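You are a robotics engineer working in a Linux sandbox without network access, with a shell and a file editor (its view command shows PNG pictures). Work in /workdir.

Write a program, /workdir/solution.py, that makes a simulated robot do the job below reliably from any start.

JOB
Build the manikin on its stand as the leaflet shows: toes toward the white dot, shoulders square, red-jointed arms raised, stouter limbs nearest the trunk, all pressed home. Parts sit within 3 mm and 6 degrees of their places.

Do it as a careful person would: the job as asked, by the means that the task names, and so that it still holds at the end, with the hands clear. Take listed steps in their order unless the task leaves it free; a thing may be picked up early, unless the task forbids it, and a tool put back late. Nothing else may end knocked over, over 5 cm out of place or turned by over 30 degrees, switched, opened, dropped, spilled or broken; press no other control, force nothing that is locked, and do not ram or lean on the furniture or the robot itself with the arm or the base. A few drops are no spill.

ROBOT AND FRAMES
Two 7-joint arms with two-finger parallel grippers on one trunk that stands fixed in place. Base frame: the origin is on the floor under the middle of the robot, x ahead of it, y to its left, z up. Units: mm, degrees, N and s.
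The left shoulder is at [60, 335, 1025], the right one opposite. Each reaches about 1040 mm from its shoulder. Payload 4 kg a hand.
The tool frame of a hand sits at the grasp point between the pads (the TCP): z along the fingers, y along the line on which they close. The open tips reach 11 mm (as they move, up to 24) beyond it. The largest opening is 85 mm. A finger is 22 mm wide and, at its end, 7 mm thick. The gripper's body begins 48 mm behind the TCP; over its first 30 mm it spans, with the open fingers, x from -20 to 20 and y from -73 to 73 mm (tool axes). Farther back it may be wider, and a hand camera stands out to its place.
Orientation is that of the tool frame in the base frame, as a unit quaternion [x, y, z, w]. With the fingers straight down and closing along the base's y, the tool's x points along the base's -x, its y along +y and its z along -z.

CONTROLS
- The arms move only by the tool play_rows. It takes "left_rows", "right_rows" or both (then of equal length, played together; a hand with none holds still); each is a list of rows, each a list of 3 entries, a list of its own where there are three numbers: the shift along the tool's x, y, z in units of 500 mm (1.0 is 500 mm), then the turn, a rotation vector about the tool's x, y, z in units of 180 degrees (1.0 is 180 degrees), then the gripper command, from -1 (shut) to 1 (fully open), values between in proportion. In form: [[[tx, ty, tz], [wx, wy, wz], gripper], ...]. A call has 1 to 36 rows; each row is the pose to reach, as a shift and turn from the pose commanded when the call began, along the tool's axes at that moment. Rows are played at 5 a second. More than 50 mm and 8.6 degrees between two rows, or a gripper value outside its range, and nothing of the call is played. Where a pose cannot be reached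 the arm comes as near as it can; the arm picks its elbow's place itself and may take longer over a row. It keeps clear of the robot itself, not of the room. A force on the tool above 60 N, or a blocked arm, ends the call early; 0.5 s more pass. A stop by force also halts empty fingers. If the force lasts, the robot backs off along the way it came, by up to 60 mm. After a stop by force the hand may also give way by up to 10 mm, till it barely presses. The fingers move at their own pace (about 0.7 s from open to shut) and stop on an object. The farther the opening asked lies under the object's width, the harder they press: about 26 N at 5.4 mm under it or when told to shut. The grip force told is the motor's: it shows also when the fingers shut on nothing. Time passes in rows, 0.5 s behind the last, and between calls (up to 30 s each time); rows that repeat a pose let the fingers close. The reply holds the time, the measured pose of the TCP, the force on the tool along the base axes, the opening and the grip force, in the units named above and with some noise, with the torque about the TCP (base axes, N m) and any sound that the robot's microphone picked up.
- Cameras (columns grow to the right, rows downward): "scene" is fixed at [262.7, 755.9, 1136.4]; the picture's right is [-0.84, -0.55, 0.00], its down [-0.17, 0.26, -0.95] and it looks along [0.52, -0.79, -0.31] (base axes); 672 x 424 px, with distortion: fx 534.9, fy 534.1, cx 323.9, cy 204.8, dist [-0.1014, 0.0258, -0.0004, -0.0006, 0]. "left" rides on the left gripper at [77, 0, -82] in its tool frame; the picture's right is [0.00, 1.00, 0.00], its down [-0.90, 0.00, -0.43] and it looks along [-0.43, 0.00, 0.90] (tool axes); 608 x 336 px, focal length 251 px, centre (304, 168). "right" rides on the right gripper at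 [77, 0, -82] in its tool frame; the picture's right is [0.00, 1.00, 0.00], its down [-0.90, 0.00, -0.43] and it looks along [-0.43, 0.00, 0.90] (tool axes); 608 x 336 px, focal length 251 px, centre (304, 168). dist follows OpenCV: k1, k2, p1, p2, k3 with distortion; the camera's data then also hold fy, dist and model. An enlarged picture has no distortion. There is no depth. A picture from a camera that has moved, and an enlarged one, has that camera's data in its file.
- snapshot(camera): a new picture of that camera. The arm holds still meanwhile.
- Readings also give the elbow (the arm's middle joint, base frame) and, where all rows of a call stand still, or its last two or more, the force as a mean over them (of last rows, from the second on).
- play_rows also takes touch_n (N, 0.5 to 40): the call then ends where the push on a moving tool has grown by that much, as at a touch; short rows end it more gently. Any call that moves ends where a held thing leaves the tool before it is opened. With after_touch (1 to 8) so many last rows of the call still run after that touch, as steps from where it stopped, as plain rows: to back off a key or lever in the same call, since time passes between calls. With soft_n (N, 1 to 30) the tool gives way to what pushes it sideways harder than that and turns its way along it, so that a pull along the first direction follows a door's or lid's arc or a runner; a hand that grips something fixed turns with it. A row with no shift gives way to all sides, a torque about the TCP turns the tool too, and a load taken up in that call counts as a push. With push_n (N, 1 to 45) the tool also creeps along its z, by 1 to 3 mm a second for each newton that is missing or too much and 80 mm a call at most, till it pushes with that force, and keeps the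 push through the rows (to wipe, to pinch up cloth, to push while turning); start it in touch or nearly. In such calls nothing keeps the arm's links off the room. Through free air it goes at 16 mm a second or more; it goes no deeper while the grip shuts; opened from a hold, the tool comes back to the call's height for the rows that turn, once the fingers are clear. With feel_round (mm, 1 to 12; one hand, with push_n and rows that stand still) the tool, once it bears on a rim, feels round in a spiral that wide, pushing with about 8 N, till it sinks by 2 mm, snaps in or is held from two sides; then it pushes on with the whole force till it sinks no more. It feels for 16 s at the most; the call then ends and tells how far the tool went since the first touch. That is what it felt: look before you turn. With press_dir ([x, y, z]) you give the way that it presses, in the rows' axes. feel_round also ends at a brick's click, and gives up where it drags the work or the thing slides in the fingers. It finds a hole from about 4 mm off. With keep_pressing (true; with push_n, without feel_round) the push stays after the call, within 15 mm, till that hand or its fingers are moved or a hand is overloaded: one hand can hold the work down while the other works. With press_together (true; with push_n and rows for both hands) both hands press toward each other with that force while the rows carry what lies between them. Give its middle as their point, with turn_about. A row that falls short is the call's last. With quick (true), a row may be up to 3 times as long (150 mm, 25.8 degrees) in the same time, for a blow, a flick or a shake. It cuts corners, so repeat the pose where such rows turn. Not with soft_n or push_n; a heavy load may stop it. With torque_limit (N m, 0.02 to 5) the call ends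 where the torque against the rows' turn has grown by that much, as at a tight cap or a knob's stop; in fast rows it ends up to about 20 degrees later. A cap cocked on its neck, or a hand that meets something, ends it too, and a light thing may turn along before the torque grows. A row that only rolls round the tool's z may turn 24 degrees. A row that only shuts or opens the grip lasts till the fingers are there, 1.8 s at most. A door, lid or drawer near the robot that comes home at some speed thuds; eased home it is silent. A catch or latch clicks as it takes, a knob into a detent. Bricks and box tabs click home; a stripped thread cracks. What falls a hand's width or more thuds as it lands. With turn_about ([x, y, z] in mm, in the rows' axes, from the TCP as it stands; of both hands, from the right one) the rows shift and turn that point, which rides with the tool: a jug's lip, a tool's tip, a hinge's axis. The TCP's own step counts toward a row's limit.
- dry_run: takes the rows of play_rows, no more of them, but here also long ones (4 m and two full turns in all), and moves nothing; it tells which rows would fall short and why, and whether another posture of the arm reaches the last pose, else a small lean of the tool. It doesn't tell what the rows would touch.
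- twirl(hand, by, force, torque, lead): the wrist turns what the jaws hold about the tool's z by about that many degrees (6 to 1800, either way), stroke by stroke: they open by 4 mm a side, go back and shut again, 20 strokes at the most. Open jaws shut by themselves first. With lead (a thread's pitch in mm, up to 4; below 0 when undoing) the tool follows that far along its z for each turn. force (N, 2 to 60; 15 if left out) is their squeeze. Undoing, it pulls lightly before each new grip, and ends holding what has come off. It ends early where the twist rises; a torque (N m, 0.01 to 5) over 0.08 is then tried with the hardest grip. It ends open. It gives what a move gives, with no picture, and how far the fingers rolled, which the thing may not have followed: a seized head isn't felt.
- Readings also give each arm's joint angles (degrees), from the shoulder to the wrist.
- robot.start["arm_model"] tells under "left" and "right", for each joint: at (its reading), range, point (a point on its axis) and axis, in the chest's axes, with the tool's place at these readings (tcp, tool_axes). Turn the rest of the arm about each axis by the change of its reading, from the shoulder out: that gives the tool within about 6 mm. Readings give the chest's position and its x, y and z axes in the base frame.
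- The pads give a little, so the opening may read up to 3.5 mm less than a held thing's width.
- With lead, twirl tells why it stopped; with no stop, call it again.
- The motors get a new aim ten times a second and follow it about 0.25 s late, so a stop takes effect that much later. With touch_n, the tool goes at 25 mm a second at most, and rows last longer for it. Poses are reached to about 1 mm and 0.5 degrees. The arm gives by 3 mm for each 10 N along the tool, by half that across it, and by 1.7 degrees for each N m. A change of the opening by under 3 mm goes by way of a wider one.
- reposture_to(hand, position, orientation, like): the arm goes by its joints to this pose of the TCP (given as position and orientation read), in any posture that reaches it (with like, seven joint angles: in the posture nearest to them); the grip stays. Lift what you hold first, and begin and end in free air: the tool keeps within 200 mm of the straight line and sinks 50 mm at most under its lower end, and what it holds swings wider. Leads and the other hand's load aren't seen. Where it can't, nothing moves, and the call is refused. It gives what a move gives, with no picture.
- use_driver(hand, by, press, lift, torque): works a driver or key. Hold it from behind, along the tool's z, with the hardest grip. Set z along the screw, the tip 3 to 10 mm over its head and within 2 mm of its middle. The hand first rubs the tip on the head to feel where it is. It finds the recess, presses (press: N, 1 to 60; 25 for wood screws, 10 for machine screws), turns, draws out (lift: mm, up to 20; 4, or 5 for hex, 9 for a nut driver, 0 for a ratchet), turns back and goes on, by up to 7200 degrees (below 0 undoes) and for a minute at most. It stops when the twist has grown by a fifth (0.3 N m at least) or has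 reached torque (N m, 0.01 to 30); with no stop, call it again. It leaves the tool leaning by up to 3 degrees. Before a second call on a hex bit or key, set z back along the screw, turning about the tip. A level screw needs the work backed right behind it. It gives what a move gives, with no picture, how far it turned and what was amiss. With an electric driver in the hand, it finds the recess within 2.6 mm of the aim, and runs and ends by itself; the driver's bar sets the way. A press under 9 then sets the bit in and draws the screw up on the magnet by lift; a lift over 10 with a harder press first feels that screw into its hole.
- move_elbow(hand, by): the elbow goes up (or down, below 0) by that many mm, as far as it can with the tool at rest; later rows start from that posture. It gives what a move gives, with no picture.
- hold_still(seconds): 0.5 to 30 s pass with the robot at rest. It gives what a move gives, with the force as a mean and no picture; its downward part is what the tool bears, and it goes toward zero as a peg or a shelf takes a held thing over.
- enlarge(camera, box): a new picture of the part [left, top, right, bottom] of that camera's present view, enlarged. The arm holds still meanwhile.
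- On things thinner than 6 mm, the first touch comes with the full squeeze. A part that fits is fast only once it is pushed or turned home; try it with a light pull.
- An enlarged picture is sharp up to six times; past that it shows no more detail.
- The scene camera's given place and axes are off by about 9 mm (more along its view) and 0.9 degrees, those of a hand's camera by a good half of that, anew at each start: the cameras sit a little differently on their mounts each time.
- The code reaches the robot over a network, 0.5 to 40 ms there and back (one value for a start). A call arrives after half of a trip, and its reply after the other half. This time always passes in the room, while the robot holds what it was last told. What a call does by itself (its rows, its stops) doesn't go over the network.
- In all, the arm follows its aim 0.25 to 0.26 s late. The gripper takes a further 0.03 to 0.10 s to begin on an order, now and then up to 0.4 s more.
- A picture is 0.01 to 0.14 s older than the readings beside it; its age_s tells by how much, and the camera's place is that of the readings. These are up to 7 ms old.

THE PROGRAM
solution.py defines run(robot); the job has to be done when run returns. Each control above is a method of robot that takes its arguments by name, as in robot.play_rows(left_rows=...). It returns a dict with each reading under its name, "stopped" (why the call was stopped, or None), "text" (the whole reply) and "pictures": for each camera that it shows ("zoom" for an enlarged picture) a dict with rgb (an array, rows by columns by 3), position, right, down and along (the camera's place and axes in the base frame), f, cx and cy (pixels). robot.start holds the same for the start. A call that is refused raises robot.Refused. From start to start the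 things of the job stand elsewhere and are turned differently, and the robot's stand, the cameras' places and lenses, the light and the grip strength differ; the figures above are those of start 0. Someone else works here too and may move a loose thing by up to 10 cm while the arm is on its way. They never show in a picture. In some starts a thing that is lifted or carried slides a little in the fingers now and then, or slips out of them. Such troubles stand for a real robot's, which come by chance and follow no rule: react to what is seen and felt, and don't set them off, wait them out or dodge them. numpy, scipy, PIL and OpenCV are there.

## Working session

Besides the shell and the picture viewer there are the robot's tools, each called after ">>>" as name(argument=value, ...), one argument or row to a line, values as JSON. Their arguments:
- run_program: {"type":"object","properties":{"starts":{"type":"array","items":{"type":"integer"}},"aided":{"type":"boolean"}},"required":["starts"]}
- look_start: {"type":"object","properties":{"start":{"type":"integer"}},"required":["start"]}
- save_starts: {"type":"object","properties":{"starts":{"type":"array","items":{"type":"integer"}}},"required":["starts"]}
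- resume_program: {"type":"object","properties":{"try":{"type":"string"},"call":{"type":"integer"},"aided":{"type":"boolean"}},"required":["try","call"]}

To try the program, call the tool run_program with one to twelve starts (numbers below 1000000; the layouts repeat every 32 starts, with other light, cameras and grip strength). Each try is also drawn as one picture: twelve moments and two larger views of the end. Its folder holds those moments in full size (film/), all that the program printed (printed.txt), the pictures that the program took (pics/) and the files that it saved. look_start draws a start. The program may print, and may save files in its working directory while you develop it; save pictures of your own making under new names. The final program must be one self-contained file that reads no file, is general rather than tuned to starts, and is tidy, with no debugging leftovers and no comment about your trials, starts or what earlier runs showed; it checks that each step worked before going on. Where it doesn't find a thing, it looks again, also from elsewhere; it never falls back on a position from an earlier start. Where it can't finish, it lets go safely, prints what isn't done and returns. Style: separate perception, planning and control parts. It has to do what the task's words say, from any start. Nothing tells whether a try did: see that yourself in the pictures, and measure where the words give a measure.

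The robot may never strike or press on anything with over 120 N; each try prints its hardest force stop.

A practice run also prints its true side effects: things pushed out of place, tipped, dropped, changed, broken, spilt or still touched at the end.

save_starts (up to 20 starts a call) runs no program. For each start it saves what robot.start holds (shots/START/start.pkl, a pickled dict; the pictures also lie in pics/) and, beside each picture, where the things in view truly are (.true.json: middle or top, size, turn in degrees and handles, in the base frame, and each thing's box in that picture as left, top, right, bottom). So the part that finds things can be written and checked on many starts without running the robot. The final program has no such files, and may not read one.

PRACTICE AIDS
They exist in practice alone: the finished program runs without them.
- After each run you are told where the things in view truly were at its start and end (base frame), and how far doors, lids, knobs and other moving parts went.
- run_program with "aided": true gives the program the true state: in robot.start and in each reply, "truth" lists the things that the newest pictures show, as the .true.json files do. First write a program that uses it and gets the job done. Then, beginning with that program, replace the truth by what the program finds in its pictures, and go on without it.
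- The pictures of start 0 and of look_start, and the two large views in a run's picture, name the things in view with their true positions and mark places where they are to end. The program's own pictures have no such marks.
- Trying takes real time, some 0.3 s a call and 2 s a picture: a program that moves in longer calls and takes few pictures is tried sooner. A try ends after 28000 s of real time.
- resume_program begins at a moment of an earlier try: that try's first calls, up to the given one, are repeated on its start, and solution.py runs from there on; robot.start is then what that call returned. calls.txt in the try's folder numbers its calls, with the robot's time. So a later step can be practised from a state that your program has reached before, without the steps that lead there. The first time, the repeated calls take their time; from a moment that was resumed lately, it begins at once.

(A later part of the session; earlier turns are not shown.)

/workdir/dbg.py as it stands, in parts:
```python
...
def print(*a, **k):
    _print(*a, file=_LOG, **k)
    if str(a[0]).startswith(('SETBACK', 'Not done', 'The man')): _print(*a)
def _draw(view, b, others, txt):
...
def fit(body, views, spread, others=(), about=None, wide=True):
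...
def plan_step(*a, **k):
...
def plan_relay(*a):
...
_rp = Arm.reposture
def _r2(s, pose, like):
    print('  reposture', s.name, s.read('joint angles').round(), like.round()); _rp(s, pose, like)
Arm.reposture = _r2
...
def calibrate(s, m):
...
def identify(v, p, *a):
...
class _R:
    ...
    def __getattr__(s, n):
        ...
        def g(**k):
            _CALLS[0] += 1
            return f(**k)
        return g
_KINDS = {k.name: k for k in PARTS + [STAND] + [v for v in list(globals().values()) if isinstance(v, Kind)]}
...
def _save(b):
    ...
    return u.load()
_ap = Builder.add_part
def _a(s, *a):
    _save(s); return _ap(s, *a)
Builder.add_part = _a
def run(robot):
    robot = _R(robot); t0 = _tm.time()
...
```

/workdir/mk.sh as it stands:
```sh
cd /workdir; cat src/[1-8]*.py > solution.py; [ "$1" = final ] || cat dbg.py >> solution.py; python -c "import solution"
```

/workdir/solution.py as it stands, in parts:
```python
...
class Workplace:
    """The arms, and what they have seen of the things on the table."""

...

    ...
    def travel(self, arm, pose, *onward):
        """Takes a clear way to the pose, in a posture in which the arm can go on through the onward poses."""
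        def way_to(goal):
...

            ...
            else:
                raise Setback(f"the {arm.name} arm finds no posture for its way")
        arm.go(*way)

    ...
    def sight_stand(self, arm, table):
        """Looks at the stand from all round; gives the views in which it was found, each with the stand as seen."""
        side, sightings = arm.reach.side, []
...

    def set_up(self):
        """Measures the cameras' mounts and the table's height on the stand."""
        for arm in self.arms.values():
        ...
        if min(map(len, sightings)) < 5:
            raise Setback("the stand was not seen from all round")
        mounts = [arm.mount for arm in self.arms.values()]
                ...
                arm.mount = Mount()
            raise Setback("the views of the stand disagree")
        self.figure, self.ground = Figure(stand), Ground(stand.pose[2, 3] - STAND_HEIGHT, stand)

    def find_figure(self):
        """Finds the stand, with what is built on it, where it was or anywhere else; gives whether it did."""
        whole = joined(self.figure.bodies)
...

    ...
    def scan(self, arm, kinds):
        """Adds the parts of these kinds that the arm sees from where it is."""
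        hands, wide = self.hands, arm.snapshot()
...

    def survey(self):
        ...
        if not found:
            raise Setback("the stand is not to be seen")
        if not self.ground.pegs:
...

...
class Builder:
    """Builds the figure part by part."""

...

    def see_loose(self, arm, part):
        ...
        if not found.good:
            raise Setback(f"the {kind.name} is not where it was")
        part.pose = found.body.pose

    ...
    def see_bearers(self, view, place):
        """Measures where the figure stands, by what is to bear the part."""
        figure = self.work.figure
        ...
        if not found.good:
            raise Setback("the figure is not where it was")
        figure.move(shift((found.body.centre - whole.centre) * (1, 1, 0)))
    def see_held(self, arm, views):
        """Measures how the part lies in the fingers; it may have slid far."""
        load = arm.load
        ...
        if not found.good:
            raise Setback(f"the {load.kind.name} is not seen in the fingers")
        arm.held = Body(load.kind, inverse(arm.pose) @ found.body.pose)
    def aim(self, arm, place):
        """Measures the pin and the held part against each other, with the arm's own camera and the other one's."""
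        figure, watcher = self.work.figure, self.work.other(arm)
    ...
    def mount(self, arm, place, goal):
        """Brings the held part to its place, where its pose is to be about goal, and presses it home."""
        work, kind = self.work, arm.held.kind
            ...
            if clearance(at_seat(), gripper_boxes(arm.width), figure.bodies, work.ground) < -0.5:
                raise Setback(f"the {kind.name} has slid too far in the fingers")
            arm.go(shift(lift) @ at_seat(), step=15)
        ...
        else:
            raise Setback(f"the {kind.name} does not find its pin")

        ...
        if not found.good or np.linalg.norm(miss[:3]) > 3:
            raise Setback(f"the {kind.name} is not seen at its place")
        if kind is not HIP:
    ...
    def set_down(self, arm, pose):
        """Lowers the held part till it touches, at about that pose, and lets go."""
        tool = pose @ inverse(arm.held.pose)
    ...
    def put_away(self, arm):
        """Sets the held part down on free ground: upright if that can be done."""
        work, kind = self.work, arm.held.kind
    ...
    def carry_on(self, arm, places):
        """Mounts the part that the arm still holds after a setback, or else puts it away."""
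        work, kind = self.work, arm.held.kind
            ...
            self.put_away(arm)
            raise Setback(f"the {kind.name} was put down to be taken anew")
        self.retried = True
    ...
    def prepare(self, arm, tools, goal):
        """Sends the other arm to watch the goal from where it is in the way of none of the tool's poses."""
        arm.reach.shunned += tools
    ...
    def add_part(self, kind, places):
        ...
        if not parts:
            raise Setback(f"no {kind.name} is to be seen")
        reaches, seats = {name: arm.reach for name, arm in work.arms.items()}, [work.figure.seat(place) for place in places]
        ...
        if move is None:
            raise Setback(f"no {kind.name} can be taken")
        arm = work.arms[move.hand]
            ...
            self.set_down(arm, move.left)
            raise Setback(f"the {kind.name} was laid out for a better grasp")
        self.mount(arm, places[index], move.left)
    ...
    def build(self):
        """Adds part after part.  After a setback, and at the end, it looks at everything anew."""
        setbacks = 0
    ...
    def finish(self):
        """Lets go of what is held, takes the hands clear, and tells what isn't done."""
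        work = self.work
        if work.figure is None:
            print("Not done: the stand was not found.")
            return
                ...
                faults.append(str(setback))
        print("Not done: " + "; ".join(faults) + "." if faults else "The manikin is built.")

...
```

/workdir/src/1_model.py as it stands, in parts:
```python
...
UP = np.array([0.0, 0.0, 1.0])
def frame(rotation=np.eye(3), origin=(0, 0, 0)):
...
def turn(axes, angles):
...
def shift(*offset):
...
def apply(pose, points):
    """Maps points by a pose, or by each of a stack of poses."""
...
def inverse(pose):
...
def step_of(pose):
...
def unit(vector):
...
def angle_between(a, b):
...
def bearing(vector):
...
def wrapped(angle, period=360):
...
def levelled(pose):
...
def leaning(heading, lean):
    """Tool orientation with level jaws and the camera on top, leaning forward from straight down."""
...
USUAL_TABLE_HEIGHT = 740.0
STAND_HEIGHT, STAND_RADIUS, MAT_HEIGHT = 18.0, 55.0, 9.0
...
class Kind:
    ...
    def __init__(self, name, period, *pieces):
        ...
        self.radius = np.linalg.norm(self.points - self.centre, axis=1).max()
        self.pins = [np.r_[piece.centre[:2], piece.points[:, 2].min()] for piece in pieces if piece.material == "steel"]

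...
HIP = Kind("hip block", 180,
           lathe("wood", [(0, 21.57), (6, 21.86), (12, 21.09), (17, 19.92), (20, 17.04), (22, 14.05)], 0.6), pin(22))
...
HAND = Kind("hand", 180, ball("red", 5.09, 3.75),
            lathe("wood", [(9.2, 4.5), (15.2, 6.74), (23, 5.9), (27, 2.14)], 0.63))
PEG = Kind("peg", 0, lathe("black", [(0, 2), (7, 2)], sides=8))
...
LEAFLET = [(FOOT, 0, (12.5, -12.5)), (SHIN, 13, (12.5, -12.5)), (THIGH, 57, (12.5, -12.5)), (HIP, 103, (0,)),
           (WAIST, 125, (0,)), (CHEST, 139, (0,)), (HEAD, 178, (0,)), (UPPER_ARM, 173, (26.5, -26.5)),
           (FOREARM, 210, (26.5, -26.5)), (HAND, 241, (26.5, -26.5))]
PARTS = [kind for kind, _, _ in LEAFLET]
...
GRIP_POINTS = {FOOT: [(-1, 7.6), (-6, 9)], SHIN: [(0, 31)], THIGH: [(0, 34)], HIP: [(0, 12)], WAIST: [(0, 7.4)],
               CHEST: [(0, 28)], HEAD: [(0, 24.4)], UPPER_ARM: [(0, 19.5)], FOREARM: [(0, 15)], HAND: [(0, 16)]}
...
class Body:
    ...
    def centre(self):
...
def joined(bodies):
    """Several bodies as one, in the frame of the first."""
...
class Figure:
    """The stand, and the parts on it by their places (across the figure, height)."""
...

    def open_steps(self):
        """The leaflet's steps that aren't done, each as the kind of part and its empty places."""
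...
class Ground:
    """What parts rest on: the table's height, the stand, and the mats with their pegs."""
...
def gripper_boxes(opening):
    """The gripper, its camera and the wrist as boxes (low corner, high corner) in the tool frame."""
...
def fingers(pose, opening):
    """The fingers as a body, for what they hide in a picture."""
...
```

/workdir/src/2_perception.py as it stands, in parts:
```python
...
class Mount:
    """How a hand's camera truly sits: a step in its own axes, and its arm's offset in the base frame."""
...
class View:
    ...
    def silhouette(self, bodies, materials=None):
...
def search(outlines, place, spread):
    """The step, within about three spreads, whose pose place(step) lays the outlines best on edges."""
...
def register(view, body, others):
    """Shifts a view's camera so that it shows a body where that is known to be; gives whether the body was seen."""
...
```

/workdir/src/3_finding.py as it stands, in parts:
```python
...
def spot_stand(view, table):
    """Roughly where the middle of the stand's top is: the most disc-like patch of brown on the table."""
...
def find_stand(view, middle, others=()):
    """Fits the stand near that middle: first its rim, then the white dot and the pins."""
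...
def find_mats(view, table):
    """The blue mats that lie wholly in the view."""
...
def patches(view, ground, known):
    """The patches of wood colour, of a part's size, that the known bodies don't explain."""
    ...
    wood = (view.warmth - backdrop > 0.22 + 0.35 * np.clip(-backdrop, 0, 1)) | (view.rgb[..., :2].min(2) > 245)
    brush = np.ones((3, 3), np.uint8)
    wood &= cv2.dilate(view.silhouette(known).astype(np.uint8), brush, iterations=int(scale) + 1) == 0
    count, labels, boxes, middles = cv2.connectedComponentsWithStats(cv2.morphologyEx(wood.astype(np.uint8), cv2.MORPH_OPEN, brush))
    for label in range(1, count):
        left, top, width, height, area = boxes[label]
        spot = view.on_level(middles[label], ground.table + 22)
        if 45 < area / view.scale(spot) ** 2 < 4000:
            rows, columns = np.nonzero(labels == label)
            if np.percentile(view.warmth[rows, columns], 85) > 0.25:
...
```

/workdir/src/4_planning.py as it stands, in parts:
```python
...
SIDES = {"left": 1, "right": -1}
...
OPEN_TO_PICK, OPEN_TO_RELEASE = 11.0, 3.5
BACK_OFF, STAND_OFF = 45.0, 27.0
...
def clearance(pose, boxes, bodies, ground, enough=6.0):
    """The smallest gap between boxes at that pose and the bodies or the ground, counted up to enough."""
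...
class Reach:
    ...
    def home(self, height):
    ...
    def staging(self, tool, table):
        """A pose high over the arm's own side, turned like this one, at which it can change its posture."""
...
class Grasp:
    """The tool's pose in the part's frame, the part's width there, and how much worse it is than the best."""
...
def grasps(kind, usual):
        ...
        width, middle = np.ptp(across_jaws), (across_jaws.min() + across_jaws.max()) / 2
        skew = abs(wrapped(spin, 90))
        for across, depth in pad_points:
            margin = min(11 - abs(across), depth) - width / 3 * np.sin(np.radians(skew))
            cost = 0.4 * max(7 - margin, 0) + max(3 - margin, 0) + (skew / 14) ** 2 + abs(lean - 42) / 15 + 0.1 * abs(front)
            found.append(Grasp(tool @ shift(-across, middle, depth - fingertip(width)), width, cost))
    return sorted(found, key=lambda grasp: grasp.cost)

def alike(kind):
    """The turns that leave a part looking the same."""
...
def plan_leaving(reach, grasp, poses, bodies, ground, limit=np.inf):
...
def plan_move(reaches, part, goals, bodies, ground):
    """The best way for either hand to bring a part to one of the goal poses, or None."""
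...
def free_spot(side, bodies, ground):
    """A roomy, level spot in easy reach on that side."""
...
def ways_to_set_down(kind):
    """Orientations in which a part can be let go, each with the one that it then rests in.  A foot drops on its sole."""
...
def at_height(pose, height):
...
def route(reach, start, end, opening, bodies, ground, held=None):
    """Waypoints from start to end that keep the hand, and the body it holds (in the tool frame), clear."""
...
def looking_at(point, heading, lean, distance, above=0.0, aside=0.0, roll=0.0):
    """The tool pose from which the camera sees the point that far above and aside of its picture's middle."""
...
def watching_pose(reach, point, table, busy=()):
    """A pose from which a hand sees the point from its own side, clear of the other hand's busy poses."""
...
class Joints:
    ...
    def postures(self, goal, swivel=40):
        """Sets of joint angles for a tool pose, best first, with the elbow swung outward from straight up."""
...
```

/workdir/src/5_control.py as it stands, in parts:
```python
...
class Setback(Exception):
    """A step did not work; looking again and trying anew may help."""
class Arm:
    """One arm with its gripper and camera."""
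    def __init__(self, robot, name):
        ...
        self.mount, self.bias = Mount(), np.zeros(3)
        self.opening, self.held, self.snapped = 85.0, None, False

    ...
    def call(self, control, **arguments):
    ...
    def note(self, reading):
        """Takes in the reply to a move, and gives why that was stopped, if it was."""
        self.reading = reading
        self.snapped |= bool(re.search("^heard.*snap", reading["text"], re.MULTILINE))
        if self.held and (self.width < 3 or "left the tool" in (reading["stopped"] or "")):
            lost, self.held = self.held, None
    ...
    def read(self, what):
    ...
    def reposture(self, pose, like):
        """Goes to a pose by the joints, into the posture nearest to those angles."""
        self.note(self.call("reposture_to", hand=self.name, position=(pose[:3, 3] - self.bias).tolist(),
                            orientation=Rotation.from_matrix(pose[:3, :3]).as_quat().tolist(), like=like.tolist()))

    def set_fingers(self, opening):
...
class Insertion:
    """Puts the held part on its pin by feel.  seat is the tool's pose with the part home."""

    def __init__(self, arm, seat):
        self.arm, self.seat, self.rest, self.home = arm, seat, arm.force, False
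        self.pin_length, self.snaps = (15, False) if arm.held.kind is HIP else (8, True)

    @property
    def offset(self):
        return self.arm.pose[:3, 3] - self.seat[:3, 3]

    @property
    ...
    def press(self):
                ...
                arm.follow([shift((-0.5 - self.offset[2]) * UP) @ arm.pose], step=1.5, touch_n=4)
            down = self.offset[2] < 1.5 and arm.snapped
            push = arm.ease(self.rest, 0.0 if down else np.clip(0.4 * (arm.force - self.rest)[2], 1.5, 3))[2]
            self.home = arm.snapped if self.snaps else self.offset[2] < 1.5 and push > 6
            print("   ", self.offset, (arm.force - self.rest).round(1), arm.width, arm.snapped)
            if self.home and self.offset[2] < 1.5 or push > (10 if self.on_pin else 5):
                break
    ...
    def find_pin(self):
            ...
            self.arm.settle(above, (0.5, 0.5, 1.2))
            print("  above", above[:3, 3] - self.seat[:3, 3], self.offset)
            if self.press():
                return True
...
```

```bash
cd /workdir && cp -r src src_v29 && python - <<'E'
import re
def sub(f, a, b):
    s = open(f).read(); assert s.count(a) == 1, (f, a, s.count(a)); open(f, 'w').write(s.replace(a, b))
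M, P, F, PL, C, J = ['src/' + n for n in ('1_model.py', '2_perception.py', '3_finding.py', '4_planning.py', '5_control.py', '6_job.py')]
sub(M, '''        self.pins = [np.r_''', '''        self.turn_per_mm = np.degrees(1 / np.hypot(*self.solid[:, :2].T).max()) if period else 0.0
        self.pins = [np.r_''')
sub(M, '''    def open_steps(self):''', '''    def put(self, place, kind, twist=0.0, gap=0.0):
        """Notes a part at its place, turned that far from square and standing that proud; what is above rides on it."""
        self.parts[place] = Body(kind, self.seat(place) @ shift(gap * UP) @ turn("z", twist))
        for other in sorted(self.parts, key=lambda other: other[1]):
            if other[1] > place[1] and self.bearers(other):
                self.parts[other].pose = frame(self.parts[other].pose[:3, :3], self.seat(other)[:3, 3])

    def twist(self, part):
        """How far a part is turned from square."""
        period = part.kind.period
        return wrapped(bearing(part.pose[:3, 0]) - bearing(self.stand.pose[:3, 0]), period) if period else 0.0

    def open_steps(self):''')
sub(PL, '''        skew = abs(wrapped(spin, 90))
''', '''        skew = abs(wrapped(spin, 90))
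        may_roll = 5 * (kind is HAND and spin != 90)
''')
sub(PL, '''            cost = 0.4 * max(7 - margin, 0) + max(3 - margin, 0) + (skew / 14) ** 2 + abs(lean - 42) / 15 + 0.1 * abs(front)
''', '''            cost = 0.4 * max(7 - margin, 0) + max(3 - margin, 0) + (skew / 14) ** 2 + abs(lean - 42) / 15 + 0.1 * abs(front)
            cost += may_roll
''')
sub(C, "self.opening, self.held, self.snapped = 85.0, None, False", "self.opening, self.held, self.snaps = 85.0, None, 0")
sub(C, '''        self.snapped |= bool(re.search("^heard.*snap", reading["text"], re.MULTILINE))
''', '''        heard = "".join(re.findall("^heard.*", reading["text"], re.MULTILINE))
        self.snaps += heard.count("snap") - heard.count("pop")
''')
sub(C, '''        """Goes to a pose by the joints, into the posture nearest to those angles."""
        self.note(self.call("reposture_to", hand=self.name, position=(pose[:3, 3] - self.bias).tolist(),
                            orientation=Rotation.from_matrix(pose[:3, :3]).as_quat().tolist(), like=like.tolist()))
''', '''        """Goes to a pose by the joints, into the posture nearest to those angles; gives whether there was a way."""
        try:
            reading = self.robot.reposture_to(hand=self.name, position=(pose[:3, 3] - self.bias).tolist(), like=like.tolist(),
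                                              orientation=Rotation.from_matrix(pose[:3, :3]).as_quat().tolist())
        except self.robot.Refused:
            return False
        return not self.note(reading)
''')
sub(C, '''    """Puts the held part on its pin by feel.  seat is the tool's pose with the part home."""

    def __init__(self, arm, seat):
        self.arm, self.seat, self.rest, self.home = arm, seat, arm.force, False
        self.pin_length, self.snaps = (15, False) if arm.held.kind is HIP else (8, True)
''', '''    """Puts the held part on its pin by feel.  seat is the tool's pose with the part home.

    A part is home when it snaps; the hip block, or a part that may have snapped before, when it stands a firm push."""

    def __init__(self, arm, seat, again=False):
        self.arm, self.seat, self.rest, self.home = arm, seat, arm.force, False
        self.pin_length = 15 if arm.held.kind is HIP else 8
        self.silent = again or arm.held.kind is HIP
        arm.snaps = 0
''')
sub(C, '''            down = self.offset[2] < 1.5 and arm.snapped
''', '''            down = self.offset[2] < 1.5 and arm.snaps > 0
''')
sub(C, '''            self.home = arm.snapped if self.snaps else self.offset[2] < 1.5 and push > 6
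            print("   ", self.offset, (arm.force - self.rest).round(1), arm.width, arm.snapped)
''', '''            self.home = arm.snaps > 0 or self.silent and self.offset[2] < 1.5 and push > 6
''')
sub(C, '''            print("  above", above[:3, 3] - self.seat[:3, 3], self.offset)
''', '')
sub(F, '''    brush = np.ones((3, 3), np.uint8)
    wood &= cv2.dilate(view.silhouette(known).astype(np.uint8), brush, iterations=int(scale) + 1) == 0
''', '''    brush = np.ones((3, 3), np.uint8)
    stand, parts = (cv2.dilate(view.silhouette(bodies).astype(np.uint8), brush, iterations=int(scale) + 1) > 0
                    for bodies in ([ground.stand], [body for body in known if body is not ground.stand]))
    if (stand & ~parts).any():
        warmth, yellowness, _ = np.median(view.tones[stand & ~parts], 0)
        wood[stand] = ((abs(view.yellowness - yellowness) > 0.2) & (view.warmth > 0.5 * warmth))[stand]
    wood &= ~parts
''')
E
cat > src/6_job.py <<'E'
# ============================================================================= job

# For the left hand: heading, lean, distance, the stand's angles above and aside in the picture, and roll.
CALIBRATION_VIEWS = [(-26, 40, 290, 0, 0, 0), (-20, 62, 260, 0, 0, 0), (-50, 45, 220, -5, 0, 0), (-26, 45, 230, 0, 0, 45),
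                     (-26, 45, 230, 0, 0, -45), (10, 36, 200, -5, 0, 0), (-25, 50, 300, 13, 34, 0)]
# For the left hand, where it looks over the table from: x, y, height above the table, heading and lean.
LOOKOUTS = [(540, 300, 160, -10, 52), (490, 220, 170, 15, 45), (600, 420, 160, -40, 45), (600, 220, 160, 15, 45),
            (760, 300, 200, -40, 35)]
PATIENCE = 6


class Workplace:
    """The arms, and what they have seen of the things on the table."""

    def __init__(self, robot):
        self.arms = {name: Arm(robot, name) for name in SIDES}
        self.figure, self.ground, self.loose = None, None, []

    @property
    def bodies(self):
        return self.figure.bodies + self.loose

    @property
    def hands(self):
        arms = self.arms.values()
        return [fingers(arm.pose, arm.width) for arm in arms] + [arm.load for arm in arms if arm.held]

    @property
    def reaches(self):
        return {name: arm.reach for name, arm in self.arms.items()}

    def other(self, arm):
        return next(other for other in self.arms.values() if other is not arm)

    def look(self, points, margin=12.0):
        return [view for view in (arm.zoom(points, margin) for arm in self.arms.values()) if view]

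    def travel(self, arm, pose, *onward):
        """Takes a clear way to the pose, in a posture in which the arm can go on through the onward poses."""
        def way_to(goal):
            return route(arm.reach, arm.pose, goal, arm.width if arm.held else arm.opening, self.bodies, self.ground, arm.held)

        way = way_to(pose)
        if not arm.can_follow(way + list(onward)):
            retreat = way_to(arm.reach.staging(arm.pose, self.ground.table))
            arm.follow(retreat if arm.can_follow(retreat) else way_to(at_height(arm.pose, self.ground.table + 200)))
            for like in arm.joints.postures([pose, *onward][-1]):
                arm.reposture(arm.reach.staging(pose, self.ground.table), like)
                way = way_to(pose)
                if arm.can_follow(way + list(onward)):
                    break
            else:
                raise Setback(f"the {arm.name} arm finds no posture for its way")
        arm.go(*way)

    def watch(self, arm, point, busy=()):
        arm.opening = 0 if arm.held else 20
        self.travel(arm, watching_pose(arm.reach, point, self.ground.table, busy))

    def lookout(self, arm, index, table):
        x, y, height, heading, lean = LOOKOUTS[index]
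        return shift(x, y * arm.reach.side, table + height) @ leaning(heading * arm.reach.side, lean)

    def tour(self):
        """Takes both hands from lookout to lookout, and yields the number of each."""
        for index in range(len(LOOKOUTS)):
            for arm in self.arms.values():
                arm.opening = 0 if arm.held else 20
                self.travel(arm, self.lookout(arm, index, self.ground.table))
            yield index

    def sight_stand(self, arm, table):
        """Looks at the stand from all round; gives the views in which it was found, each with the stand as seen."""
        side, sightings = arm.reach.side, []
        spots = (spot_stand(looking.snapshot(), table) for looking in (arm, self.other(arm)))
        middle = next((spot for spot in spots if spot is not None), None)
        for heading, lean, distance, above, aside, roll in CALIBRATION_VIEWS if middle is not None else ():
            pose = looking_at(middle, heading * side, lean, distance, above, aside * side, roll)
            if arm.can_follow([pose]):
                arm.go(pose)
                view = arm.zoom(middle + STAND_RADIUS * np.array([[1, 0, 0], [-1, 0, 0], [0, 1, 0], [0, -1, 0]]), 22)
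                found = find_stand(view, middle, self.hands)
                if not found.good:
                    break
                sightings.append((view, found.body))
        arm.go(self.lookout(arm, 0, table))
        return sightings

    def set_up(self):
        """Measures the cameras' mounts and the table's height on the stand."""
        for arm in self.arms.values():
            pose = self.lookout(arm, 0, USUAL_TABLE_HEIGHT)
            if not any(arm.reposture(pose, like) for like in arm.joints.postures(pose)):
                arm.go(pose)
        sightings = [self.sight_stand(arm, USUAL_TABLE_HEIGHT) for arm in self.arms.values()]
        if min(map(len, sightings)) < 5:
            raise Setback("the stand was not seen from all round")
        mounts = [arm.mount for arm in self.arms.values()]
        stand, misfit = calibrate(sightings[0] + sightings[1], mounts)
        if misfit > 1.5:
            for arm in self.arms.values():
                arm.mount = Mount()
            raise Setback("the views of the stand disagree")
        self.figure, self.ground = Figure(stand), Ground(stand.pose[2, 3] - STAND_HEIGHT, stand)

    def find_figure(self):
        """Finds the stand, with what is built on it, where it was or anywhere else; gives whether it did."""
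        whole = joined(self.figure.bodies)
        guesses = [whole.pose]
        for arm in self.arms.values():
            middle = spot_stand(arm.snapshot(), self.ground.table)
            view = None if middle is None else arm.zoom(middle, 80)
            if view:
                pose = levelled(find_stand(view, middle, self.hands).body.pose)
                pose[2, 3] = whole.pose[2, 3]
                if all(abs(step_of(inverse(guess) @ pose)).max() > 3 for guess in guesses):
                    guesses.append(pose)
        bodies = [Body(whole.kind, pose) for pose in guesses]
        found = max((fit(body, self.look(body.points), [2, 2, 0, 0, 0, 2], self.hands) for body in bodies), key=lambda found: found.support)
        if found.good:
            self.figure.move(levelled(found.body.pose) @ inverse(whole.pose))
        return found.good

    def wanted(self):
        """How many parts of each kind the figure lacks that are neither seen nor held."""
        wanted = Counter({kind: len(places) for kind, places in self.figure.open_steps()})
        return wanted - Counter(body.kind for body in self.loose + [arm.held for arm in self.arms.values() if arm.held])

    def scan(self, arm, kinds):
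        """Adds the parts of these kinds that the arm sees from where it is."""
        hands, wide = self.hands, arm.snapshot()
        spots = [patch.spot for patch in patches(wide, self.ground, self.bodies + hands)
                 if 545 < patch.spot[0] < 960 and -90 < patch.spot[1] * arm.reach.side < 590]
        while spots:
            first = min(spots, key=lambda spot: abs(spot[1]))
            group = [spot for spot in spots if abs(spot[0] - first[0]) < 50 and abs(spot[1] - first[1]) < 130]
            spots = [spot for spot in spots if not any(spot is member for member in group)]
            view = arm.zoom(group, 42)
            for patch in patches(view, self.ground, self.bodies + hands) if view else ():
                if patch.whole and min(np.linalg.norm(patch.spot - spot) for spot in group) < 20:
                    score, body = identify(view, patch, kinds, self.ground, self.bodies + hands)
                    if score > 1.5:
                        self.loose.append(body)

    def survey(self):
        """Looks over the table anew, from as many places as it takes to find all the parts that the figure lacks."""
        for index in self.tour():
            if index == 0:
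                mats = [mat for arm in self.arms.values() for mat in find_mats(arm.snapshot(), self.ground.table)
                        if mat.centre[1] * arm.reach.side > 0]
                self.ground.mats = mats if len(mats) >= len(self.ground.mats) else self.ground.mats
                self.loose = []
            for arm in self.arms.values():
                self.scan(arm, list(self.wanted()) if index else PARTS)
            if not self.wanted():
                break
        if not self.ground.pegs:
            self.ground.pegs = [Body(PEG, body.pose) for body in self.loose if body.upright]


class Builder:
    """Builds the figure part by part."""

    def __init__(self, robot):
        self.work = Workplace(robot)
        self.unpressed, self.reseated = set(), Counter()
        self.begun = self.retried = False

    # ----- measuring

    def see_part(self, arm, part):
        """Measures anew the pose of a part that is to be gripped."""
        work, kind = self.work, part.kind
        view = arm.zoom(part.points)
        spread = [2, 2, 0.1, 0, 0, max(kind.turn_per_mm, 3 * (kind.period > 0))] if part.upright else [2, 2, 0.5, 3, 3, 5]
        others = [body for body in work.bodies if body is not part] + work.hands
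        found = fit(part, [view] if view else [], spread, others)
        if not found.good:
            raise Setback(f"the {kind.name} is not where it was")
        part.pose = found.body.pose

    def see_bearers(self, view, place):
        """Measures where the figure stands, by what is to bear the part."""
        figure = self.work.figure
        bearers = figure.bearers(place)
        whole, others = joined(bearers), [body for body in figure.bodies if body not in bearers] + self.work.hands
        found = fit(whole, [view] if view else [], [0.8, 0.8, 0.1, 0, 0, 0], others, wide=figure.stand not in bearers)
        if not found.good:
            raise Setback("the figure is not where it was")
        figure.move(shift((found.body.centre - whole.centre) * (1, 1, 0)))

    def see_held(self, arm, views):
        """Measures how the part lies in the fingers; it may have slid far."""
        load = arm.load
        jaws, spin = arm.pose[:3, 1], load.kind.turn_per_mm
        ahead = unit(np.cross(jaws, load.pose[:3, 2]))
        about = frame(np.column_stack([ahead, jaws, np.cross(ahead, jaws)]), apply(load.pose, (0, *GRIP_POINTS[load.kind][0])))
        others = self.work.figure.bodies + self.work.hands[:2]
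        found = None
        for spread in ([1, 0.5, 1, 3, 1, 0.7 * spin], [2.5, 0.7, 2.5, 4, 5, 1.5 * spin], [5, 1, 5, 4, 14, 3.5 * spin]):
            looser = fit(load, views, spread, others, about)
            if found is None or looser.support > found.support + 0.06:
                found = looser
            if found.support > 0.87:
                break
        if not found.good:
            raise Setback(f"the {load.kind.name} is not seen in the fingers")
        arm.held = Body(load.kind, inverse(arm.pose) @ found.body.pose)

    def aim(self, arm, place):
        """Measures the pin and the held part against each other, with the arm's own camera and the other one's."""
        figure, watcher = self.work.figure, self.work.other(arm)
        seat, bearers = figure.seat(place)[:3, 3], figure.bearers(place)
        points = np.vstack([arm.load.points, seat - 25 * UP, seat + 10 * UP])
        own, aside = arm.zoom(points), watcher.zoom(points)
        self.see_bearers(own, place)
        others = [body for body in figure.bodies if body not in bearers] + self.work.hands
        self.see_held(arm, [own, aside] if aside and register(aside, joined(bearers), others) else [own])

    def examine(self, place, kind, views):
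        """Notes what the views show at a place: whether a part is there, how it is turned, and whether it stands proud."""
        figure = self.work.figure
        seat, known = figure.seat(place), figure.parts.get(place)
        part, doubt = known or Body(kind, shift(2 * UP) @ seat), 1 if known else 2
        others = [body for body in figure.bodies if body is not part] + self.work.hands
        found = fit(part, views, [0.8, 0.8, 1.3 * doubt, 0.3, 0.3, 2 * doubt ** 2 * kind.turn_per_mm], others)
        gap = found.body.pose[2, 3] - seat[2, 3]
        if found.support > (0.62 if known else 0.8):
            if gap > 2.5 or not known:
                self.unpressed.add(place)
            figure.put(place, kind, figure.twist(found.body), max(gap, 0) * (place in self.unpressed))
        elif known and found.hits and found.support < 0.4:
            del figure.parts[place]

    def inspect(self):
        """Looks the figure over from the bottom up, also at the next free pins, on which a slipped part may have dropped."""
        work, figure, watched = self.work, self.work.figure, -np.inf
        for kind, height, across in LEAFLET:
            places = [(x, height) for x in across]
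            for place in places:
                if not figure.bearers(place):
                    figure.parts.pop(place, None)
            next_up = [free for _, frees in figure.open_steps()[:1] for free in frees]
            places = [place for place in places if figure.bearers(place) and (place in figure.parts or place in next_up)]
            if places and height > watched + 75:
                watched = height + 60
                for arm in work.arms.values():
                    work.watch(arm, apply(figure.stand.pose, watched * UP))
            views = work.look(np.vstack([apply(figure.seat(place), kind.points) for place in places])) if places else []
            for place in places:
                self.examine(place, kind, views)

    # ----- handling

    def prepare(self, arm, tools, goal):
        """Sends the other arm to watch the goal from where it is in the way of none of the tool's poses."""
        arm.reach.shunned += tools
        busy = [tool @ shift(0, 0, -distance) for tool in tools for distance in (0, 110)]
        self.work.watch(self.work.other(arm), goal[:3, 3] + 15 * UP, busy)

    def take(self, arm, move):
        """Closes in on a part, measuring it on the way, and grips it."""
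        part, grasp = move.part, move.grasp
        part.pose, arm.opening = move.taken, grasp.width + OPEN_TO_PICK
        for distance in (110, BACK_OFF):
            self.work.travel(arm, part.pose @ grasp.tool @ shift(0, 0, -distance), part.pose @ grasp.tool)
            self.see_part(arm, part)
        tool = part.pose @ grasp.tool
        arm.go(*[tool @ shift(0, 0, -distance) for distance in (35, 20, 5, 0)])
        arm.settle(tool, (1, 0.4, 1))
        arm.grip(part.kind, grasp)

    def pick(self, arm, move):
        self.take(arm, move)
        self.work.loose.remove(move.part)
        self.begun, self.retried = True, False
        arm.go(shift(25 * UP) @ arm.pose, step=10)

    def mount(self, arm, place, goal):
        """Brings the held part to its place, where its pose is to be about goal, and presses it home."""
        work, figure, kind = self.work, self.work.figure, arm.held.kind
        spin = frame((inverse(figure.seat(place)) @ goal)[:3, :3])
        lift = (21 if kind is HIP else 14) * UP

        def at_seat():
            return figure.seat(place) @ spin @ inverse(arm.held.pose)

        back = -unit(at_seat()[:3, 2] * (1, 1, 0))
        work.travel(arm, shift(lift + 110 * back + 30 * UP) @ at_seat(), at_seat())
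        self.see_bearers(work.other(arm).zoom([goal[:3, 3] - 25 * UP, goal[:3, 3] + 10 * UP], 25), place)
        for _ in range(3):
            work.travel(arm, shift(lift + STAND_OFF * back) @ at_seat())
            self.aim(arm, place)
            if clearance(at_seat(), gripper_boxes(arm.width), figure.bodies, work.ground) < -0.5:
                raise Setback(f"the {kind.name} has slid too far in the fingers")
            arm.go(shift(lift) @ at_seat(), step=15)
            insertion = Insertion(arm, at_seat())
            if insertion.find_pin():
                return self.leave(arm, place, kind, insertion.home)
            arm.go(shift(lift) @ at_seat(), step=5)
        raise Setback(f"the {kind.name} does not find its pin")

    def leave(self, arm, place, kind, home):
        """Lets go of a part on its pin, and looks at how it sits."""
        figure = self.work.figure
        figure.put(place, kind)
        self.unpressed.add(place)
        arm.let_go()
        if home or arm.snaps > 0:
            self.unpressed.remove(place)
        arm.withdraw()
        self.examine(place, kind, self.work.look(figure.parts[place].points))
        if place not in figure.parts:
            raise Setback(f"the {kind.name} is not seen at its place")

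    def reseat(self, place):
        """Grips a part again on its pin, turns it square and presses it home."""
        work, figure = self.work, self.work.figure
        seat, part = figure.seat(place), figure.parts[place]
        self.reseated[place] += 1
        move = plan_move(work.reaches, Body(part.kind, part.pose), [seat], [body for body in work.bodies if body is not part], work.ground)
        if move is None:
            return
        arm, grasp = work.arms[move.hand], move.grasp
        self.prepare(arm, [move.taken @ grasp.tool], seat)
        move.part = part
        self.take(arm, move)
        try:
            twist = figure.twist(part)
            way = [part.pose @ turn("z", angle) @ grasp.tool for angle in np.linspace(0, -twist, int(abs(twist) / 3) + 2)[1:]]
            arm.go(*way)
            insertion = Insertion(arm, shift((seat[2, 3] - part.pose[2, 3]) * UP) @ way[-1], again=True)
            insertion.press()
        except Setback:
            arm.let_go()
            raise
        self.leave(arm, place, part.kind, insertion.home)

    def set_down(self, arm, pose):
        """Lowers the held part till it touches, at about that pose, and lets go."""
        tool = pose @ inverse(arm.held.pose)
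        self.work.travel(arm, shift(30 * UP) @ tool, tool)
        rest = arm.force
        arm.follow([shift(-10 * UP) @ tool], step=2.5, touch_n=1.5)
        arm.unload(rest)
        arm.let_go()
        arm.set_fingers(arm.opening + 4)
        arm.withdraw()

    def put_away(self, arm):
        """Sets the held part down on free ground: upright if that can be done."""
        work, kind = self.work, arm.held.kind
        grasp, spot = Grasp(inverse(arm.held.pose), arm.width, 0), free_spot(arm.reach.side, work.bodies, work.ground)
        poses = (plan_leaving(arm.reach, grasp, kind.set_down(held, spot) @ alike(kind), work.bodies, work.ground)[1]
                 for held, _ in ways_to_set_down(kind))
        hanging = kind.set_down(leaning(0, 30) @ frame(arm.held.pose[:3, :3]), spot)
        self.set_down(arm, next((pose for pose in poses if pose is not None), hanging))

    def carry_on(self, arm):
        """Mounts the part that the arm still holds after a setback, or else puts it away."""
        work, kind = self.work, arm.held.kind
        grasp = Grasp(inverse(arm.held.pose), arm.width, 0)
        options = [(*plan_leaving(arm.reach, grasp, work.figure.seat(place) @ alike(kind), work.bodies, work.ground), place)
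                   for due, places in work.figure.open_steps()[:1] if due is kind for place in places]
        _, goal, place = min(options, key=lambda option: option[0], default=(0, None, None))
        if goal is None or self.retried:
            self.put_away(arm)
            raise Setback(f"the {kind.name} was put down to be taken anew")
        self.retried = True
        self.prepare(arm, [goal @ grasp.tool], goal)
        self.mount(arm, place, goal)

    def add_part(self, kind, places):
        work = self.work
        parts = [body for body in work.loose if body.kind is kind]
        if not parts:
            raise Setback(f"no {kind.name} is to be seen")
        seats = [work.figure.seat(place) for place in places]
        move, index = plan_step(work.reaches, parts, seats, work.bodies, work.ground)
        move = move or plan_relay(work.reaches, parts[0], seats, work.bodies, work.ground)
        if move is None:
            raise Setback(f"no {kind.name} can be taken")
        arm = work.arms[move.hand]
        self.prepare(arm, [move.taken @ move.grasp.tool, move.left @ move.grasp.tool], seats[index or 0])
        self.pick(arm, move)
        if index is None:
            self.set_down(arm, move.left)
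            raise Setback(f"the {kind.name} was laid out for a better grasp")
        self.mount(arm, places[index], move.left)

    # ----- the order of the work

    def flawed(self):
        """The places whose parts are not pressed home or not square."""
        figure = self.work.figure
        return [place for place, part in figure.parts.items() if place in self.unpressed or abs(figure.twist(part)) > 3.5]

    def next_task(self):
        """What is to be done next, as a method and its arguments; None if nothing is."""
        tasks = [(self.carry_on, arm) for arm in self.work.arms.values() if arm.held]
        tasks += [(self.reseat, place) for place in self.flawed() if self.reseated[place] < 3]
        tasks += [(self.add_part, *step) for step in self.work.figure.open_steps()]
        return tasks[0] if tasks else None

    def take_stock(self):
        """Takes the hands out of the work and looks at everything anew."""
        work = self.work
        if work.figure is None:
            work.set_up()
        for arm in work.arms.values():
            if arm.pose[0, 3] > 560:
                arm.follow([shift(20 * UP) @ arm.pose if arm.held else arm.pose @ shift(0, 0, -40)], step=8)
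        if not any(work.find_figure() for _ in work.tour()):
            raise Setback("the stand is not to be seen")
        if self.begun:
            self.inspect()
        if work.figure.open_steps():
            work.survey()

    def build(self):
        """Adds part after part.  After a setback, and at the end, it looks at everything anew."""
        setbacks = 0
        for _ in range(5 * PATIENCE):
            try:
                self.take_stock()
                if not self.next_task():
                    return
                while task := self.next_task():
                    self.perform(*task)
                    setbacks = 0
            except Setback as setback:
                print(f"Looking again: {setback}.")
                setbacks += 1
                if setbacks > PATIENCE:
                    return

    def perform(self, method, *arguments):
        method(*arguments)
        for arm in self.work.arms.values():
            arm.reach.shunned = []

    def finish(self):
        """Lets go of what is held, takes the hands clear, and tells what isn't done."""
        work = self.work
        if work.figure is None:
            print("Not done: the stand was not found.")
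            return
        faults = [f"one {kind.name} is not mounted" for kind, places in work.figure.open_steps() for _ in places]
        faults += [f"one {work.figure.parts[place].kind.name} is not square and home" for place in self.flawed()]
        for arm in work.arms.values():
            try:
                if arm.held:
                    self.put_away(arm)
                work.travel(arm, work.lookout(arm, 0, work.ground.table + 60))
            except Setback as setback:
                faults.append(str(setback))
        print("Not done: " + "; ".join(faults) + "." if faults else "The manikin is built.")


def run(robot):
    builder = Builder(robot)
    builder.build()
    builder.finish()
E
python - <<'E'
def sub(f, a, b):
    s = open(f).read(); assert s.count(a) == 1, (f, a, s.count(a)); open(f, 'w').write(s.replace(a, b))
D='/workdir/dbg.py'
sub(D, "('SETBACK', 'Not done', 'The man')", "('Looking again', 'Not done', 'The man', 'DROP', 'TWIST', 'RESEAT')")
sub(D, "like.round()); _rp(s, pose, like)", "like.round()); r = _rp(s, pose, like); print('   ->', r); return r")
sub(D, '''_ap = Builder.add_part
def _a(s, *a):
    _save(s); return _ap(s, *a)
Builder.add_part = _a
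''', '''_ap = Builder.perform
def _a(s, m, *a):
    _save(s)
    if m.__name__ == 'reseat': print('RESEAT', s.work.figure.parts[a[0]].kind.name, '%.1f' % s.work.figure.twist(s.work.figure.parts[a[0]]), a[0] in s.unpressed)
    return _ap(s, m, *a)
Builder.perform = _a
_ex = Builder.examine
def _e(s, place, kind, views):
    _ex(s, place, kind, views); p = s.work.figure.parts.get(place)
    print('  DEV', kind.name, place, p and round(float(s.work.figure.twist(p)), 1), place in s.unpressed)
Builder.examine = _e
_ea = Arm.ease
def _e2(s, rest, down):
    r = _ea(s, rest, down); ins = _sys._getframe(1).f_locals.get('self')
    print('    ', ins.offset if isinstance(ins, Insertion) else 'unload', r.round(1), s.width, s.snaps); return r
Arm.ease = _e2
_ip = Insertion.press
def _p(s):
    print('  above', s.offset); return _ip(s)
Insertion.press = _p
_sv = Workplace.survey
def _s3(s):
    _sv(s); print('  SURVEY wanted', {k.name: n for k, n in s.wanted().items()}, 'lying', [(b.kind.name, b.centre.round(), round(float(angle_between(b.pose[:3, 2], UP)))) for b in s.loose if not b.upright])
    seen = {}
    for t in _TRUTH[-40:]:
        for x in t: seen[x['name']] = seen.get(x['name'], set()) | {(tuple(x.get('centre', ())), x.get('yaw'))}
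    for k in list(s.wanted()) + [b.kind for b in s.loose if not b.upright]: print('  TRUTH', k.name, seen.get('manikin ' + k.name))
    del _TRUTH[:]
Workplace.survey = _s3
_TRUTH = []
''')
sub(D, '''            return f(**k)
        return g''', '''            r = f(**k)
            if r.get('truth') and n == 'snapshot': _TRUTH.append(r['truth'])
            return r
        return g''')
open('/workdir/drill.py','w').write('''

# ---- practice drills (development only): parts are let fall or turned on purpose
_P_DROP, _P_TWIST = %s
_RNG, _DROP = [None], {'in': None, 'n': Counter()}
def _rng(arm):
    if _RNG[0] is None: _RNG[0] = np.random.default_rng(int(abs(np.sum(arm.robot.start['left_joint angles'])) * 1000) + _SEED)
    return _RNG[0]
_tk = Builder.take
def _t(s, arm, move):
    _tk(s, arm, move); r = _rng(arm); k = move.part.kind
    loose = any(move.part is b for b in s.work.loose)
    _DROP['in'] = int(r.integers(2, 34)) if loose and r.random() < _P_DROP * 0.25 ** _DROP['n'][k] else None
Builder.take = _t
_pl = Arm.play
def _p2(s, poses, **o):
    n = _DROP['in']
    if s.held and n is not None and not o:
        if n >= len(poses): _DROP['in'] -= len(poses)
        else:
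            _DROP['in'] = None; _DROP['n'][s.held.kind] += 1
            k = s.held.kind; poses = poses[:n + 3]; rows = s.rows(poses)
            for row in rows[s.name + '_rows'][n:]: row[2] = min((s.width + 6) / 42.5 - 1, 1)
            s.reading = s.call('play_rows', **rows); print('DROP', k.name, s.load.centre.round())
            s.held = None; s.opening = s.width + 3
            raise Setback(f'the {k.name} was let fall')
    return _pl(s, poses, **o)
Arm.play = _p2
_mt = Builder.mount
def _m(s, arm, place, goal):
    k = arm.held.kind; r = _rng(arm)
    if k.period and k is not HIP and r.random() < _P_TWIST:
        a = r.choice([-1, 1]) * r.uniform(7, 14); print('TWIST', k.name, round(a)); goal = goal @ turn('z', a)
    return _mt(s, arm, place, goal)
Builder.mount = _m
''' % '_DRILL')
open('/workdir/mk.sh','w').write('''cd /workdir; cat src/[1-8]*.py > solution.py; [ "$1" = final ] || cat dbg.py >> solution.py
[ "$1" = drill ] && { echo "_DRILL, _SEED = ($2, $3), ${4:-0}" >> solution.py; cat drill.py >> solution.py; }
python -c "import solution"
''')
E
sh mk.sh drill 0.3 0.4 1; cat > t11.py <<'E'
from t8 import *
for s in range(20):
    F,loose,G=scene(s)
    for kind,places in F.open_steps()[:-1]:
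        for p in places: F.put(p,kind)
    hs=[b for b in loose if b.kind is HAND]; out=[]
    while F.open_steps():
        pl=F.open_steps()[0][1]; m,i=plan_step(R,hs,[F.seat(p) for p in pl],hs+F.bodies,G)
        out.append(show(m)+f' w {m.grasp.width:.0f}'); hs.remove(m.part); F.put(pl[i],HAND)
    print(s,round(bearing(F.stand.pose[:3,0])),' | '.join(out),flush=True)
E
python t11.py
```

```text
0 -111 l az    8  -21 lean  45  45 cam1 side   0 g 5.2 c  5.6 w 13 | r az   85   69 lean  45  45 cam1 side   0 g 0.2 c  2.9 w 8
1 -92 l az    9   -2 lean  45  45 cam1 side   0 g 5.2 c  5.7 w 13 | r az   -3   -2 lean  45  45 cam1 side   0 g 5.2 c  5.7 w 13
2 -79 l az   81  -79 lean  45  45 cam1 side   0 g 0.2 c  3.2 w 8 | r az    1   11 lean  45  45 cam1 side   0 g 5.2 c  5.6 w 13
3 -90 l az   15    0 lean  45  45 cam1 side   0 g 5.2 c  5.8 w 13 | r az  -82   90 lean  45  45 cam1 side   0 g 0.2 c  5.3 w 8
4 -82 l az  -80  -82 lean  45  45 cam1 side   0 g 0.2 c  3.7 w 8 | r az   -4    8 lean  45  45 cam1 side   0 g 5.2 c  5.6 w 13
5 -69 l az  -92  -69 lean  45  45 cam1 side   0 g 0.2 c  3.1 w 8 | l az  -86  -69 lean  45  45 cam1 side   0 g 0.2 c  4.3 w 8
6 -76 l az  -76  -76 lean  45  45 cam1 side   0 g 0.2 c  3.0 w 8 | l az  -87  -76 lean  45  45 cam1 side   0 g 0.2 c  4.6 w 8
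7 -109 r az   85   71 lean  45  45 cam1 side   0 g 0.2 c  4.6 w 8 | r az   90   71 lean  45  45 cam1 side   0 g 0.2 c  3.1 w 8
8 -89 l az  -78  -89 lean  45  45 cam1 side   0 g 0.2 c  4.9 w 8 | r az   -2    1 lean  35  35 cam1 side  -0 g 5.5 c  5.8 w 13
9 -122 l az   -3  -32 lean  45  45 cam1 side   0 g 5.2 c  5.6 w 13 | r az  -78   58 lean  45  45 cam1 side   0 g 0.2 c  2.8 w 8
10 -101 l az   -1  -11 lean  45  45 cam1 side   0 g 5.2 c  5.6 w 13 | r az   94   79 lean  45  45 cam1 side   0 g 0.2 c  3.3 w 8
11 -73 l az  -87  -73 lean  45  45 cam1 side   0 g 0.2 c  3.0 w 8 | l az  -87  -73 lean  45  45 cam1 side   0 g 0.2 c  4.4 w 8
12 -87 l az  -85  -87 lean  45  45 cam1 side   0 g 0.2 c  4.4 w 8 | r az  -11    3 lean  45  45 cam1 side   0 g 5.2 c  5.7 w 13
13 -88 l az    2    2 lean  45  45 cam1 side   0 g 5.2 c  5.7 w 13 | r az  -20    2 lean  45  45 cam1 side   0 g 5.2 c  5.9 w 13
14 -97 l az   15   -7 lean  45  45 cam1 side   0 g 5.2 c  5.8 w 13 | r az  -77   83 lean  45  45 cam1 side   0 g 0.2 c  3.5 w 8
15 -113 r az   83   67 lean  45  45 cam1 side   0 g 0.2 c  4.3 w 8 | r az   86   67 lean  45  45 cam1 side   0 g 0.2 c  2.8 w 8
16 -124 r az   80   56 lean  45  45 cam1 side   0 g 0.2 c  4.4 w 8 | r az   86   56 lean  45  45 cam1 side   0 g 0.2 c  2.5 w 8
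17 -107 l az    3  -17 lean  45  45 cam1 side   0 g 5.2 c  5.6 w 13 | r az   89   73 lean  45  45 cam1 side   0 g 0.2 c  3.0 w 8
18 -85 l az  -83  -85 lean  45  45 cam1 side   0 g 0.2 c  4.7 w 8 | r az   -6    5 lean  45  45 cam1 side   0 g 5.2 c  5.7 w 13
19 -116 r az   91   64 lean  45  45 cam1 side   0 g 0.2 c  5.4 w 8 | r az   96   64 lean  45  45 cam1 side   0 g 0.2 c  3.1 w 8
```

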